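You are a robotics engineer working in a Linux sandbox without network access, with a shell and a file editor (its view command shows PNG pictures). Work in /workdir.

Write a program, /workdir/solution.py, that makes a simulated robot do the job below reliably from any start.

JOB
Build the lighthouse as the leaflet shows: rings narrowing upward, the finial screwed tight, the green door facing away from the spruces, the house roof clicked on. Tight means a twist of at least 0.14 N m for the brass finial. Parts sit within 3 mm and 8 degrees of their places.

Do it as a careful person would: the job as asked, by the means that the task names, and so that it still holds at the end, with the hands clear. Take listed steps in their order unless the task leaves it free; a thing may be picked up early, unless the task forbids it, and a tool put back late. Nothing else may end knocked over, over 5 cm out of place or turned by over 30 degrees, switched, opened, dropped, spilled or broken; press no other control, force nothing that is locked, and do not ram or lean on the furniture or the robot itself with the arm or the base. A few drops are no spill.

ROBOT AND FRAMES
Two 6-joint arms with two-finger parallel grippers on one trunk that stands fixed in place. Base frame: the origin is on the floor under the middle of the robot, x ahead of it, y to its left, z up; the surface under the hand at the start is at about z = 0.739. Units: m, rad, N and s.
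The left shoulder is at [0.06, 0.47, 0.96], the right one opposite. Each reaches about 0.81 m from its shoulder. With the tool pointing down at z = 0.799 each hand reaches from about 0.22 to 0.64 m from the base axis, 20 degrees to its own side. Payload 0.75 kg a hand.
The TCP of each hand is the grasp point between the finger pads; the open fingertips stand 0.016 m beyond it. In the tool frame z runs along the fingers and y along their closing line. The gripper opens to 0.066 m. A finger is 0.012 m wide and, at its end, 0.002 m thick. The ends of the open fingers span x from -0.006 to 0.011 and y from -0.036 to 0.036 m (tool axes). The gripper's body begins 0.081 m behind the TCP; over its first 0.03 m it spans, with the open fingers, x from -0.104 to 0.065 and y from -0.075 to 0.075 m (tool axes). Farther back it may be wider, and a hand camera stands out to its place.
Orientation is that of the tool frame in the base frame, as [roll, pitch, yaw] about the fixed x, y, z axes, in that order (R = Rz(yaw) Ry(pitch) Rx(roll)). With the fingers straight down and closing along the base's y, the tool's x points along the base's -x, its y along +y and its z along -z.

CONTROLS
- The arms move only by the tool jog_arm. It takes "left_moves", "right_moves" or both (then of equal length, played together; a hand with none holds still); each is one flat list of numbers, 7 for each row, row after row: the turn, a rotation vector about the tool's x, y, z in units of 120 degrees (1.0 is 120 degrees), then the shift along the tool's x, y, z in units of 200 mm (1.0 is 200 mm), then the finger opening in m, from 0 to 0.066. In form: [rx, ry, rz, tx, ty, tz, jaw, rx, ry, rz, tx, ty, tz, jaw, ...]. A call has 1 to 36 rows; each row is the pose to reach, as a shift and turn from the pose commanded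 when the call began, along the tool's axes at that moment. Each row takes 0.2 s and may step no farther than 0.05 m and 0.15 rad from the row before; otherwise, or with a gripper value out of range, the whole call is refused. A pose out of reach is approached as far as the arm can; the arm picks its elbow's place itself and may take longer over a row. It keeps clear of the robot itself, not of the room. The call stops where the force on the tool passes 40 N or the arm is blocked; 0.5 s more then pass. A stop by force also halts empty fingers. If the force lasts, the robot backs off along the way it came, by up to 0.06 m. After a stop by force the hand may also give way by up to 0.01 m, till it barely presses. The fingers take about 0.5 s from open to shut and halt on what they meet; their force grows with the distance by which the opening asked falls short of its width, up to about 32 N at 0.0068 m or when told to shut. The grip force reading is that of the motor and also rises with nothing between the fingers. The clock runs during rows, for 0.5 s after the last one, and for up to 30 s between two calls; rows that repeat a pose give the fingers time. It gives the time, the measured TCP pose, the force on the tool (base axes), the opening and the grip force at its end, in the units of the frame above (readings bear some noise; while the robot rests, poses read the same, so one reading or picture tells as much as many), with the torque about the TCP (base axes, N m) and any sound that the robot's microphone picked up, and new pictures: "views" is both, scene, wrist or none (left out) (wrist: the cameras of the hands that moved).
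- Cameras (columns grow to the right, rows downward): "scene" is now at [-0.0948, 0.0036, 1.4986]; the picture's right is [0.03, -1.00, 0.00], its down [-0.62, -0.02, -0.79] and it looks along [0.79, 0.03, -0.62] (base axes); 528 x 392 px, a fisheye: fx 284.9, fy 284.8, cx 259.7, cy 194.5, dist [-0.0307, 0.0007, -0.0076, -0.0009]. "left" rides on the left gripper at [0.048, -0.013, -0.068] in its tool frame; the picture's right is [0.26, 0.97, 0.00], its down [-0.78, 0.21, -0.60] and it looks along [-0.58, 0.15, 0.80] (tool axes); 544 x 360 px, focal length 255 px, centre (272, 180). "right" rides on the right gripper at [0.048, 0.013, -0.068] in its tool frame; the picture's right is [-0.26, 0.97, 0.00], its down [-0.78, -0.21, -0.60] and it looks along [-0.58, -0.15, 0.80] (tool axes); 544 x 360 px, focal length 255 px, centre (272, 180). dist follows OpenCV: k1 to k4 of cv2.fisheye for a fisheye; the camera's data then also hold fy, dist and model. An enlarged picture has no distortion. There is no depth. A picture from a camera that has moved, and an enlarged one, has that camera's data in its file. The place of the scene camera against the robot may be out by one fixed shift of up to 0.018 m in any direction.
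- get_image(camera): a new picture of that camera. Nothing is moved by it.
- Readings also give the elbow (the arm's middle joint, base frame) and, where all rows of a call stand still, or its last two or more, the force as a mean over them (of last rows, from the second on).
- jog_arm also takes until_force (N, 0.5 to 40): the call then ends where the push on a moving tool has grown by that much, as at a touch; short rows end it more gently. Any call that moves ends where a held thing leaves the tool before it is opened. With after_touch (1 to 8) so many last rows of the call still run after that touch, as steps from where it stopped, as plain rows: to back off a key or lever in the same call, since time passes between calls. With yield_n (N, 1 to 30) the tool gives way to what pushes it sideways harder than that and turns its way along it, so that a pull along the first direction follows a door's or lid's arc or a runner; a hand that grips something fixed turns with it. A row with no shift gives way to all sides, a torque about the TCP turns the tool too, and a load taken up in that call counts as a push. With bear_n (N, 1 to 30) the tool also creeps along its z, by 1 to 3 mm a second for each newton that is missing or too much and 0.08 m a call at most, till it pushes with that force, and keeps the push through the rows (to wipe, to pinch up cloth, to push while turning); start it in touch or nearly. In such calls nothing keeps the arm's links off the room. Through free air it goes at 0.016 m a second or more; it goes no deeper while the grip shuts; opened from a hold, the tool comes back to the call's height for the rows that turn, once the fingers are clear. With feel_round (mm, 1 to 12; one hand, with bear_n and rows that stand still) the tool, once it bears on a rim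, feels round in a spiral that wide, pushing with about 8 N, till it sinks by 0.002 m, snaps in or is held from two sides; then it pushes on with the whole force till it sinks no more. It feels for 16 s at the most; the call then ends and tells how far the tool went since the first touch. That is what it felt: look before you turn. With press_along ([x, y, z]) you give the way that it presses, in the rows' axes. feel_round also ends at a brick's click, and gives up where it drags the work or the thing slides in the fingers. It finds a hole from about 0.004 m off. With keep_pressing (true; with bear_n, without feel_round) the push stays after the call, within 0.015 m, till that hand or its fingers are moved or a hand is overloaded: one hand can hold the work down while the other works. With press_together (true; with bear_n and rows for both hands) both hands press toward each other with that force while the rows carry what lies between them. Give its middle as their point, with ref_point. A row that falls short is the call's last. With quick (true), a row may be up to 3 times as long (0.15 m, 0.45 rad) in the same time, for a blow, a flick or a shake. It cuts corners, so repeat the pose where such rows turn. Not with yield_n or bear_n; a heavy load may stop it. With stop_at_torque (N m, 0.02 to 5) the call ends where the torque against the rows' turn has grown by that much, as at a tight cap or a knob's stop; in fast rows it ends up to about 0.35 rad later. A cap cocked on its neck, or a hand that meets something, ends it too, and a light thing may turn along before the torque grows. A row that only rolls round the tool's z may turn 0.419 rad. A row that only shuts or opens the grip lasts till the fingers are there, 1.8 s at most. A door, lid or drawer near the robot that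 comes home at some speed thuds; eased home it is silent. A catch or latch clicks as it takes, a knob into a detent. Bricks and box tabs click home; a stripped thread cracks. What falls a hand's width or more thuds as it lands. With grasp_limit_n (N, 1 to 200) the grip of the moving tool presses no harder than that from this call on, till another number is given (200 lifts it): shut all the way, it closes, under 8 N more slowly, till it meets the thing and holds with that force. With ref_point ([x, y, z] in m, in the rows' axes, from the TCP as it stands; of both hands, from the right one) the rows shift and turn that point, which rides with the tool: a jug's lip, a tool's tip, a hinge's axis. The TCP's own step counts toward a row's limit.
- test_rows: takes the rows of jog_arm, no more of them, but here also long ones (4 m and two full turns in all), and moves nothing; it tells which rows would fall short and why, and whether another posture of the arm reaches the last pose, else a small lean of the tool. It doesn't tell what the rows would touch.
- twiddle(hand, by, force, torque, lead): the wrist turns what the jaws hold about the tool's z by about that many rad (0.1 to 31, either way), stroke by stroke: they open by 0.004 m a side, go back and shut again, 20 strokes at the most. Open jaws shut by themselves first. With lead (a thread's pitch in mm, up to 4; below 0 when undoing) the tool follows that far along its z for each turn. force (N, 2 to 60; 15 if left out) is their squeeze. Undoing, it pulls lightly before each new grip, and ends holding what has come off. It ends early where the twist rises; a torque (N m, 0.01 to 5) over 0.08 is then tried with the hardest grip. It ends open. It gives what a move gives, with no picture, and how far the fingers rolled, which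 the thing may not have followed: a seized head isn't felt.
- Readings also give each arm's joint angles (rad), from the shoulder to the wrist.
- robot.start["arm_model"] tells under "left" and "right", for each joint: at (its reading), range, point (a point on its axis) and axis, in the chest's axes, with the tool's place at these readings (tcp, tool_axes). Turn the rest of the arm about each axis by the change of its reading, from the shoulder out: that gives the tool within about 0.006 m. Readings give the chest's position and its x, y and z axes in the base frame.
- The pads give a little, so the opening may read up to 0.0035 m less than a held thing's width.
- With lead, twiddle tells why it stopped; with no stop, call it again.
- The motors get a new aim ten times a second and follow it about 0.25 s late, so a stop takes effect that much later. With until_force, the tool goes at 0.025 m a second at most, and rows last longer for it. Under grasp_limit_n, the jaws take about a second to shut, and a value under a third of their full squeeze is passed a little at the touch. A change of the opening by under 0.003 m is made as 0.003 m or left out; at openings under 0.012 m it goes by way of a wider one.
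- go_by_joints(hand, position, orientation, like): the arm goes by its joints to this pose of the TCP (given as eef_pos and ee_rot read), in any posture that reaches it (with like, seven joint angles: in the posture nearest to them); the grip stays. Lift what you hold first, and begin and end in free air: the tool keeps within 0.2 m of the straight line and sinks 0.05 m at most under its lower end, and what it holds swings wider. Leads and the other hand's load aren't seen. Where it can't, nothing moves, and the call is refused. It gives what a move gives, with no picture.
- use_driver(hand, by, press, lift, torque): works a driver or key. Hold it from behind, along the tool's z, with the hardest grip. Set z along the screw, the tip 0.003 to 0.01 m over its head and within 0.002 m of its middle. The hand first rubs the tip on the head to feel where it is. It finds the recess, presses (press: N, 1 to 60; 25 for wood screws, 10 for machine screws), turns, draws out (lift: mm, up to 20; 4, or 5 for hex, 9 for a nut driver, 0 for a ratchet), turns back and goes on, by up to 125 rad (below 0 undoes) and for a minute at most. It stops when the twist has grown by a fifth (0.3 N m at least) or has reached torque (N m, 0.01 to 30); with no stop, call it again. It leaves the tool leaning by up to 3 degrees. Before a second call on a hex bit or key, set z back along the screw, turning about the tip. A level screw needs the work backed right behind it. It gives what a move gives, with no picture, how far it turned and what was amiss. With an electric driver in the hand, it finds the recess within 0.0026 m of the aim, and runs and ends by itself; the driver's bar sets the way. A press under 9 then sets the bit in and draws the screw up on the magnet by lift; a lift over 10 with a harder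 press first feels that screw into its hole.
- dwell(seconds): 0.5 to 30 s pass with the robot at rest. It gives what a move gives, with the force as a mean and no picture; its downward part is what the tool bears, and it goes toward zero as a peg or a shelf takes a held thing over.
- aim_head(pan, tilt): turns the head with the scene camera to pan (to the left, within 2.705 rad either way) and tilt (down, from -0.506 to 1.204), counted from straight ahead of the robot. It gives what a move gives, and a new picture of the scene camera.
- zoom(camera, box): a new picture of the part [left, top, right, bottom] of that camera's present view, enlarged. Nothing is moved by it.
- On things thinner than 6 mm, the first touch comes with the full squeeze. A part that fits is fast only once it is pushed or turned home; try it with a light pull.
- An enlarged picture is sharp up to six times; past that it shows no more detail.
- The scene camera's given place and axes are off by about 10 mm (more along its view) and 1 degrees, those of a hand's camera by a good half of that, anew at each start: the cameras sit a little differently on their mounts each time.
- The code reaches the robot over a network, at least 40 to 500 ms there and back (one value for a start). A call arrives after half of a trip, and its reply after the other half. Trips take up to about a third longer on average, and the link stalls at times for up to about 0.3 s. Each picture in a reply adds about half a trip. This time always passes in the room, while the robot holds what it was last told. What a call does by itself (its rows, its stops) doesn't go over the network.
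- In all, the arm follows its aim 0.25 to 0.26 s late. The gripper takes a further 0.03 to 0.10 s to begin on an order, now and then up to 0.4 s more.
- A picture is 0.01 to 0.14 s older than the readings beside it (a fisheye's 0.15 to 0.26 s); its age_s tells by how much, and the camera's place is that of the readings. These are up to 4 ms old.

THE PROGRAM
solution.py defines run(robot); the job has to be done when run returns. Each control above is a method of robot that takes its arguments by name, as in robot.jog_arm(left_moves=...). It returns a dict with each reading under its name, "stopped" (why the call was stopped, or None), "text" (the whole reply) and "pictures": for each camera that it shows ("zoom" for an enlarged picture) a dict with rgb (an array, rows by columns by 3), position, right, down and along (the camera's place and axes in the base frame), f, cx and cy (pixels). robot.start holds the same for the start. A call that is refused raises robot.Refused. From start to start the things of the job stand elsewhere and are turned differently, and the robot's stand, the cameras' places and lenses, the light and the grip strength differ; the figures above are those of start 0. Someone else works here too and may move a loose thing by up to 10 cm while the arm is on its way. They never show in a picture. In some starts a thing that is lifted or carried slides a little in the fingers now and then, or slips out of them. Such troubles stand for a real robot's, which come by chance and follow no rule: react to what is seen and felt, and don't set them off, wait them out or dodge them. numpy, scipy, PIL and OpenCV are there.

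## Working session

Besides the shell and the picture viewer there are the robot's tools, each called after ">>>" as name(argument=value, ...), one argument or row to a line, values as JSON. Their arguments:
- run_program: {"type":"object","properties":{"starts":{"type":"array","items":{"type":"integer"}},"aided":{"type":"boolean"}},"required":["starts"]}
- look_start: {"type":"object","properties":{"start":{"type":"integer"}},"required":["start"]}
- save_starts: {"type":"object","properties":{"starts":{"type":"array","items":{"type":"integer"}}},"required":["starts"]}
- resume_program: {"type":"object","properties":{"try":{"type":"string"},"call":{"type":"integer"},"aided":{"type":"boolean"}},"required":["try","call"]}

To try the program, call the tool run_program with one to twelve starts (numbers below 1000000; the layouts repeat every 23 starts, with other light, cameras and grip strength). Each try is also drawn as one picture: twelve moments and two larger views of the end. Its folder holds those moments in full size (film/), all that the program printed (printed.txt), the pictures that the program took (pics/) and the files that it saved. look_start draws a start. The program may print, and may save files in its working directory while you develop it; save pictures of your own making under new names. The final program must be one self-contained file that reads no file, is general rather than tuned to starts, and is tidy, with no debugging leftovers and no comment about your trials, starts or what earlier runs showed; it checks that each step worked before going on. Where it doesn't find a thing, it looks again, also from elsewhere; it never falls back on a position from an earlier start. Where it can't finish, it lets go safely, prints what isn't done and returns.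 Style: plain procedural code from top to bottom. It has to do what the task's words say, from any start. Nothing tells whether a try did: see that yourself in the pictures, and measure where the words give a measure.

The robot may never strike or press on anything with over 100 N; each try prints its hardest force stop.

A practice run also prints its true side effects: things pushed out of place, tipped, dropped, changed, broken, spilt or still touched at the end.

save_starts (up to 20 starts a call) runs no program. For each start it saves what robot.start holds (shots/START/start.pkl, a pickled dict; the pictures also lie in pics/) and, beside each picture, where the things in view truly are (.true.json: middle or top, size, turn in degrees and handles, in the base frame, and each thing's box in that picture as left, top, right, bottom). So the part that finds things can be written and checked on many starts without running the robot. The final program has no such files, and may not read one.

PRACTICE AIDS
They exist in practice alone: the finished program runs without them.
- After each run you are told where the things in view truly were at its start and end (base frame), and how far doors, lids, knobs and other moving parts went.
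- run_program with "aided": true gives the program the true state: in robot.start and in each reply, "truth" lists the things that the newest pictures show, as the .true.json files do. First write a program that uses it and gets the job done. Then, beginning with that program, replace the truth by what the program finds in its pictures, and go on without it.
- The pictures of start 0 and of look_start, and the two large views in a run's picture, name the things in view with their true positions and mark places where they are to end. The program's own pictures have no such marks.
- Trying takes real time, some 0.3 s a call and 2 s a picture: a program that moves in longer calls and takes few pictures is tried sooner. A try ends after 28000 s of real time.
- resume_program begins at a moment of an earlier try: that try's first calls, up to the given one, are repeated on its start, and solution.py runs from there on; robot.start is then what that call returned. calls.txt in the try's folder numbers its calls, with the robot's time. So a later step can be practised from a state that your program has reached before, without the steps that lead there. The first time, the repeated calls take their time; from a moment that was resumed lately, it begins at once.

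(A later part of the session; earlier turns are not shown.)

```bash
cd /workdir && cat src/30_fit.py; cat ct.py tmp/reg.py
```

```text
# ---------------------------------------------------------------- fitting shapes to pictures


def pixels(pic, points):
    """Columns and rows of points given in the camera's frame."""
    return points[..., :2] / np.maximum(points[..., 2:], 1e-4) * pic['f'] + pic['centre']


def inside(pic, uv, margin=2):
    h, w = pic['rgb'].shape[:2]
    return (uv[..., 0] > margin) & (uv[..., 1] > margin) & (uv[..., 0] < w - 1 - margin) & (uv[..., 1] < h - 1 - margin)


def sample(image, uv):
    uv = np.ascontiguousarray(uv, np.float32)
    return cv2.remap(image, uv, None, cv2.INTER_LINEAR, borderMode=cv2.BORDER_REPLICATE)


def cross(a, b):
    return a[..., [1, 2, 0]] * b[..., [2, 0, 1]] - a[..., [2, 0, 1]] * b[..., [1, 2, 0]]


def hidden(points, mesh, T):
    """Which points (camera frame) have some thickness of the mesh at T in front of them."""
    V = apply(T, mesh['V'])
    flat, spots = V[:, :2] / np.maximum(V[:, 2:], 1e-4), points[:, :2] / points[:, 2:]
    near = ((spots >= flat.min(0)) & (spots <= flat.max(0))).all(1) & (points[:, 2] > V[:, 2].min())
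    if not near.any():
        return near
    corners = flat[mesh['F']]
    A = V[mesh['F'][((corners.max(1) >= spots[near].min(0)) & (corners.min(1) <= spots[near].max(0))).all(1)]]
    planes = cross(A, np.roll(A, -1, axis=1))
    volume = (planes[:, 0] * A[:, 2]).sum(1)
    p = points[near] + 1e-7 * np.array([0.7, 1.3, 0])
    s = [(planes[:, k] * np.sign(volume)[:, None]) @ p.T for k in range(3)]
    face, point = np.nonzero((s[0] > 0) & (s[1] > 0) & (s[2] > 0))
    share = np.abs(volume[face]) / (s[0][face, point] + s[1][face, point] + s[2][face, point])
    depth = np.bincount(point, -np.sign(volume[face]) * np.maximum(1 - share, 0), len(p)) * norm(p, axis=1)
    near[near] = depth > 0.4 * MM
    return near


def outline(pic, mesh, T, others=(), count=250):
    """Points along the visible contours and creases of a mesh, with their normals in the picture."""
    V = apply(T, mesh['V'])
    facing = -(unit(mesh['N'] @ T[:3, :3].T) * unit(V[mesh['F'][:, 0]])).sum(1)[mesh['sides']]
    contour = facing.prod(1) < 0
    ids = np.flatnonzero((contour | (mesh['sharp'] & (facing.min(1) > 0.1))) & (V[mesh['edges'], 2].min(1) > 0.01))
    ends = pixels(pic, V[mesh['edges'][ids]])
    run = np.concatenate([[0], np.cumsum(norm(ends[:, 1] - ends[:, 0], axis=1))])
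    at = np.arange(0.7, run[-1], max(2.0, run[-1] / 5000))
    k = np.searchsorted(run, at) - 1
    t = (at - run[k]) / (run[k + 1] - run[k])
    shown = np.flatnonzero(inside(pic, ends[k, 0] + t[:, None] * (ends[k, 1] - ends[k, 0])))
    stride = len(shown) // (2 * count) + 1
    k, t = k[shown[::stride]], t[shown[::stride]]
    a, b = mesh['edges'][ids[k]].T
    t = t * V[a, 2] / (t * V[a, 2] + (1 - t) * V[b, 2])
    points = mesh['V'][a] + t[:, None] * (mesh['V'][b] - mesh['V'][a])
    wire = mesh['paint'][mesh['sides'][ids[k], 0]] >= WIRE  # a wire has two contours, and does not show before its own part
    seen = ~hidden(apply(T, points) * (1 + wire[:, None]), mesh, T) & ~(wire & (np.arange(len(k)) % 2 > 0))
    whole = max(seen.sum(), 1) * len(at) / max(len(shown), 1)
    for other, U in others:
        seen[seen] = ~hidden(apply(T, points[seen]), other, U)
    k, t, points = k[seen], t[seen], points[seen]
    e = ids[k]
    front = facing[e].argmax(1)
    face, back = mesh['sides'][e, front], mesh['sides'][e, 1 - front]
    uv = pixels(pic, apply(T, points))
    normal = unit(ends[k, 1] - ends[k, 0]) @ [[0, 1], [-1, 0]]
    inward = pixels(pic, apply(T, points * 0.99 + 0.01 * mesh['V'][mesh['F'][face]].mean(1))) - uv
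    normal *= np.where((normal * inward).sum(1) > 0, -1, 1)[:, None]
    return dict(points=points, uv=uv, normal=normal, edge=e, t=t, inner=mesh['paint'][face],
                outer=np.where(contour[e], -1, mesh['paint'][back]), spacing=stride * max(2.0, run[-1] / 5000),
                pixel=np.abs(V[:, 2].mean()) / pic['f'], share=len(k) / max(whole, 1))


def edge_worth(line, before, after):
    """How well the colours on the two sides of edges go with an outline's paints."""
    inner, outer = line['inner'][:, None], line['outer'][:, None]
    beyond = likeness(tone(after), np.where(outer < 0, inner, outer))
    worth = (0.04 + 0.96 * likeness(tone(before), inner)) * np.where(outer < 0, 1 - 0.6 * beyond, 0.1 + 0.9 * beyond)
    return np.where(inner >= WIRE, 1, worth)


def edge_strength(line, before, at, after):
    """The step in colour across edges, which counts more in the dark; for wires, how much they stand out from both sides."""
    ridge = np.abs(at - np.clip(at, np.minimum(before, after), np.maximum(before, after)))
    ridge, step, light = (v @ np.ones(3, np.float32) for v in (ridge, (after - before) ** 2, before + after))
    return np.where(line['inner'][:, None] == WIRE, ridge, np.sqrt(step)) / np.minimum(0.25 + light / 800, 1)


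def find_edges(pic, line, reach):
    """For each outline point, the offsets and worths of the three likeliest edges along its normal."""
    steps = np.arange(-int(reach) - 2, int(reach) + 3)
    normal = line['normal'][:, None]
    rays, along = line['uv'][:, None] + steps[:, None] * normal, normal @ [[0, 1], [-1, 0]]
    span = np.where(line['inner'] == WIRE, max(2.0, 1.4 * MM / line['pixel']), 1)[:, None, None]
    colours = [sum(sample(pic['rgb'], rays + k * span * normal + j * along) for j in (-1, 0, 1)) / 3 for k in range(-2, 3)]
    strength = edge_strength(line, *colours[1:4])
    left, mid, right = strength[:, :-2], strength[:, 1:-1], strength[:, 2:]
    worth = (mid >= left) * (mid > right) * mid ** 2 / (mid ** 2 + 20 ** 2) * edge_worth(line, colours[0], colours[4])[:, 1:-1]
    offset = steps[1:-1] + np.clip((right - left) / np.maximum(4 * mid - 2 * left - 2 * right, 1e-6), -0.5, 0.5)
    best = np.argsort(-worth, axis=1)[:, :3]
    return np.take_along_axis(offset, best, 1), np.take_along_axis(worth, best, 1)


def match(sight, T, slack):
    """Distances (px) from the outline at T to the edges found, their weights, and their slopes against T."""
    pic, line = sight['pic'], sight['line']
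    P = apply(T, line['points'])
    gaps = sight['offset'] - ((pixels(pic, P) - line['uv']) * line['normal']).sum(1)[:, None]
    noise = np.hypot(0.5, 0.12 * MM * pic['f'] / P[:, 2])
    chance = sight['worth'] * np.exp(-0.5 * gaps ** 2 / (slack ** 2 + 2 * noise[:, None] ** 2))
    best = chance.argmax(1)
    gap, chance = gaps[np.arange(len(P)), best], chance.max(1)
    sight['hit'] = chance / (chance + 0.15) * 1.15
    sight['support'] = sight['hit'].mean()
    weight = sight['hit'] / noise ** 2 * min(1, 40 / len(P)) / (1 + 0.2 * slack ** 2)
    pull = np.column_stack([line['normal'], -(line['normal'] * P[:, :2]).sum(1) / P[:, 2]]) * pic['f'] / P[:, 2:]
    slope = pull[:, :, None] * np.column_stack([line['points'], np.ones(len(P))])[:, None]
    return gap, weight, slope.reshape(-1, 12)


def fit(sights, sigma, reaches=(10, 5, 3), x=None):
    """Corrections x, of prior spread sigma, that lay meshes on the edges in their pictures.

    A sight holds pic, mesh, place (x -> pose in the camera's frame) and what may hide the mesh;
    it is given the support that its outline finds. Returns x and its covariance.
    """
    sigma = np.asarray(sigma, float)
    x = np.zeros(len(sigma)) if x is None else np.array(x, float)
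    for reach in reaches:
        live = []
        for s in sights:
            T = s['place'](x)
            s['line'], s['support'] = outline(s['pic'], s['mesh'], T, s.get('others', ()), s.get('count', 250)), 0.0
            s['hit'] = np.zeros(len(s['line']['uv']))
            if len(s['hit']) >= 8:
                s['offset'], s['worth'] = find_edges(s['pic'], s['line'], reach * s.get('wider', 1))
                s['moves'] = np.zeros((12, len(x)))
                for k in s.get('free', range(len(x))):
                    s['moves'][:, k] = (s['place'](x + 1e-6 * (np.arange(len(x)) == k)) - T)[:3].ravel() / 1e-6
                live.append(s)
        for slack in (0.6 * reach, 0.4 * reach, 0.25 * reach, 0.2 * reach):
            H, g = np.diag(sigma ** -2), -x / sigma ** 2
            for s in live:
                gap, weight, slope = match(s, s['place'](x), slack * s.get('wider', 1))
                J = slope @ s['moves']
                H, g = H + J.T @ (J * weight[:, None]), g + J.T @ (gap * weight)
            x = x + np.linalg.solve(H, g)
    return x, inv(H)


def filling(pic, mesh, T, others):
    """How well, from 0 to 1, the colours on the visible faces of a mesh go with their paints, and the area of these."""
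    points, face = surface(mesh['V'], mesh['F'], 3.5 * MM)
    P = apply(T, points)
    area = -((mesh['N'][face] @ T[:3, :3].T) * unit(P)).sum(1) * (3.5 * MM) ** 2
    seen = (area > 0) & inside(pic, pixels(pic, P)) & (mesh['paint'][face] < WIRE)
    for other, U in [(mesh, T), *others]:
        seen[seen] = ~hidden(P[seen], other, U)
    if not seen.any():
        return 1.0, 0.0
    alike = likeness(tone(sample(pic['rgb'], pixels(pic, P[None, seen]))[0]), mesh['paint'][face[seen]])
    return np.average(alike, weights=area[seen]), area[seen].sum()


def slide(pic, mesh, T, reach, depth=0.0, others=(), cells=14):
    """The best score of an outline against edges of its paint, and T moved there, by up to reach across the view and depth along it."""
    line = outline(pic, mesh, T, others, 40)
    if len(line['uv']) < 8:
        return 0.0, T
    P = apply(T, line['points'])
    k = max(1, round(reach / line['pixel'] / cells))
    across, along = (np.arange(-int(r / cell), int(r / cell) + 1) * cell for r, cell in ((reach, k * line['pixel']), (depth, 2 * k * line['pixel'])))
    grid = np.stack(np.meshgrid(across, across, along), -1).reshape(-1, 3)
    moves = grid @ shortest_turn(Z, P.mean(0)).T
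    if k not in pic:
        pic[k] = cv2.resize(pic['rgb'], None, fx=1 / k, fy=1 / k, interpolation=cv2.INTER_AREA)
    uv = (pixels(pic, P[:, None] + moves) + 0.5) / k - 0.5
    colours = [sample(pic[k], uv + side * line['normal'][:, None]) for side in (-1.2, 0, 1.2)]
    step = edge_strength(line, *colours) ** 2
    score = (step / (step + 30 ** 2) * edge_worth(line, colours[0], colours[2])).mean(0)
    score *= 1 - 0.1 * ((grid / [reach, reach, depth + MM]) ** 2).sum(1)
    return score.max(), shifted(T, moves[score.argmax()])


# offline cases: for run,c in cases(name,*runs): w,arm,part=setup(run,c)
from hp import *
import functools
cv2.setNumThreads(1)
NAMES={'tower plinth':'plinth','railed gallery':'gallery','amber lens':'lens','lantern window':'window','lantern dome':'dome','keeper house':'house','brick chimney':'chimney','oil shed':'shed','toy spruce':'spruce'}
fl=functools.cache(files)
def folder(run): return glob.glob(f'/workdir/runs/*{run}')[-1]
class Pics:
    class Refused(Exception): pass
    def __init__(s,run,k): s.F,s.L=fl(run); s.k=k
    def last(s): return next(l[2] for l in s.L[s.k::-1] if 'left_eef_pos' in l[2])
    def __getattr__(s,name):
        def f(**kw):
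            if name not in ('zoom','get_image'): return dict(s.last(),stopped=None,text='')
            s.k+=1
            while s.L[s.k][0]!=name: s.k+=1
            r=dict(s.L[s.k][2]); r['pictures']={c:dict(p,rgb=np.array(Image.open(s.F[s.k]).convert('RGB'))) for c,p in r['pictures'].items()}; return r
        return f
@functools.cache
def base(run):
    d=folder(run); return restore(None,d,min(int(f.split('/w')[-1][:-4]) for f in glob.glob(d+'/w[0-9]*.pkl')))
@functools.lru_cache(4)
def scene(run,call):
    w=SimpleNamespace(**vars(base(run))); w.robot=Pics(run,call-11); return scene_picture(w)
def cases(name,*runs):
    return [(run,c) for run in runs for c in pickle.load(open(folder(run)+'/cases.pkl','rb')) if c['name']==name]
def setup(run,c):
    b=base(run); w=SimpleNamespace(**vars(b)); w.arms={h:SimpleNamespace(**vars(a)) for h,a in b.arms.items()}
    w.parts=[SimpleNamespace(**{**vars(p),**s,'missed':list(s['missed']),'seen':[]}) for p,s in zip(b.parts,c['parts'])]
    for p in w.parts:
        if p.base: p.base=w.parts[[q is p.base for q in b.parts].index(True)]
    part=w.parts[c['part']]; part.seen=[scene(run,k) for k in c['parts'][c['part']]['seen'] if k and c['name'] in ('inspect',)]
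    w.ledge,w.mats=c['ledge'],list(c['mats']); w.robot=Pics(run,c['call']); note(w,w.robot.last())
    if c['name'] in ('take','locate'): w.furniture=furniture(w)
    for h,a in w.arms.items(): a.held=c['held'][h]
    return w,w.arms.get(c['hand']),part
def truths(run,call):
    out={}
    for l in fl(run)[1][:call+1]:
        if l[2]['pictures']:
            now={}
            for t in l[2].get('truth') or []: now.setdefault(NAMES.get(t['name'],t['name']),[]).append(t)
            out.update(now)
    return out
def error(run,call,w,part,T):
    """position error in the ledge's terms, tilt error, yaw error"""
    tr=truths(run,call); led=tr['granite ledge'][0]
    if part.name not in tr: return None
    off=apply(w.ledge,(LEDGE['V'].min(0)*[1,1,0]+LEDGE['V'].max(0))/2)-led['centre']
    c=apply(T,(part.shell.min(0)+part.shell.max(0))/2)-off; t=min(tr[part.name],key=lambda t:norm(c-t['centre'])); d=(c-t['centre'])/MM
    if part.name=='spruce' and norm(d)>25: return None
    n=360/len(part.turns); yaw=(np.arctan2(T[1,0],T[0,0])/DEG-t['yaw']+n/2)%n-n/2
    return np.array([*d,np.arccos(np.clip(T[2,2],-1,1))/DEG-t['tilt'],yaw*(not part.round and t['tilt']<30)])
def show(n=48,cols=8,name='/workdir/tmp/a.png'):
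    ims=[cv2.imdecode(j,1) for _,t,j in S.IMS][:n]; sheet(ims,min(cols,len(ims)),name)
import sys; sys.path.insert(0,'/workdir')
from ct import *
# reg.py kind runs(comma) names(comma|all) [thresh]
kind=sys.argv[1]; runs=[os.path.basename(os.path.dirname(f)) for r in sys.argv[2].split(',') for f in sorted(glob.glob(f'/workdir/runs/{r}*/cases.pkl'))]; names=sys.argv[3].split(',')
rows={}; last=[None]
def keep(name):
    f=getattr(S,name)
    def g(*a,**k): last[0]=f(*a,**k); return last[0]
    setattr(S,name,g)
keep('refine')
for run,c in cases(kind,*runs):
    name=base(run).parts[c['part']].name
    if names!=['all'] and not any(n in name for n in names): continue
    if run=='019_start3' and 488<c['call']<892: continue
    w,arm,part=setup(run,c); n=len(S.IMS); flag=''
    if kind=='inspect':
        try: S.inspect(w,arm,part)
        except Mishap: flag='LOST'
        T,sup=last[0].T,f'{last[0].support:.2f}'; low=last[0].support<.6
    elif kind=='look_in_hand':
        w.robot.k-=1; f=S.look_in_hand(w,arm,part,hand_picture(w,arm)); T=arm.tcp@arm.held; s=f.sights[0]['support']; sup=f'{s:.2f}'; low=s<.55
    else:
        f=S.confirm(w,arm,part); T=f.T; sup='/'.join(f"{s['support']:.2f}" for s in f.sights)+f" d{np.round(apply(T-goal_of(w,part),part.middle)/MM,1)}"; flag='' if part.done else 'UNCONF'
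        low=max(s['support'] for s in f.sights)<.72 or norm(apply(T-goal_of(w,part),part.middle))>1.8*MM
    e=error(run,w.robot.k,w,part,T); bad=flag or low or e is not None and (norm(e[:3])>4.5 or abs(e[3])>4 or abs(e[4])>4)
    rows.setdefault(name,[]).append(sup.split(' ')[0])
    if bad or len(sys.argv)>4: P(run[-7:],c['call'],name,sup,flag,None if e is None else np.round(e))
    else: del S.IMS[n:]
if names!=['all']:
    for k,v in rows.items(): P(k,*v)
if S.IMS: show(name=f'/workdir/tmp/{kind}.png')
```

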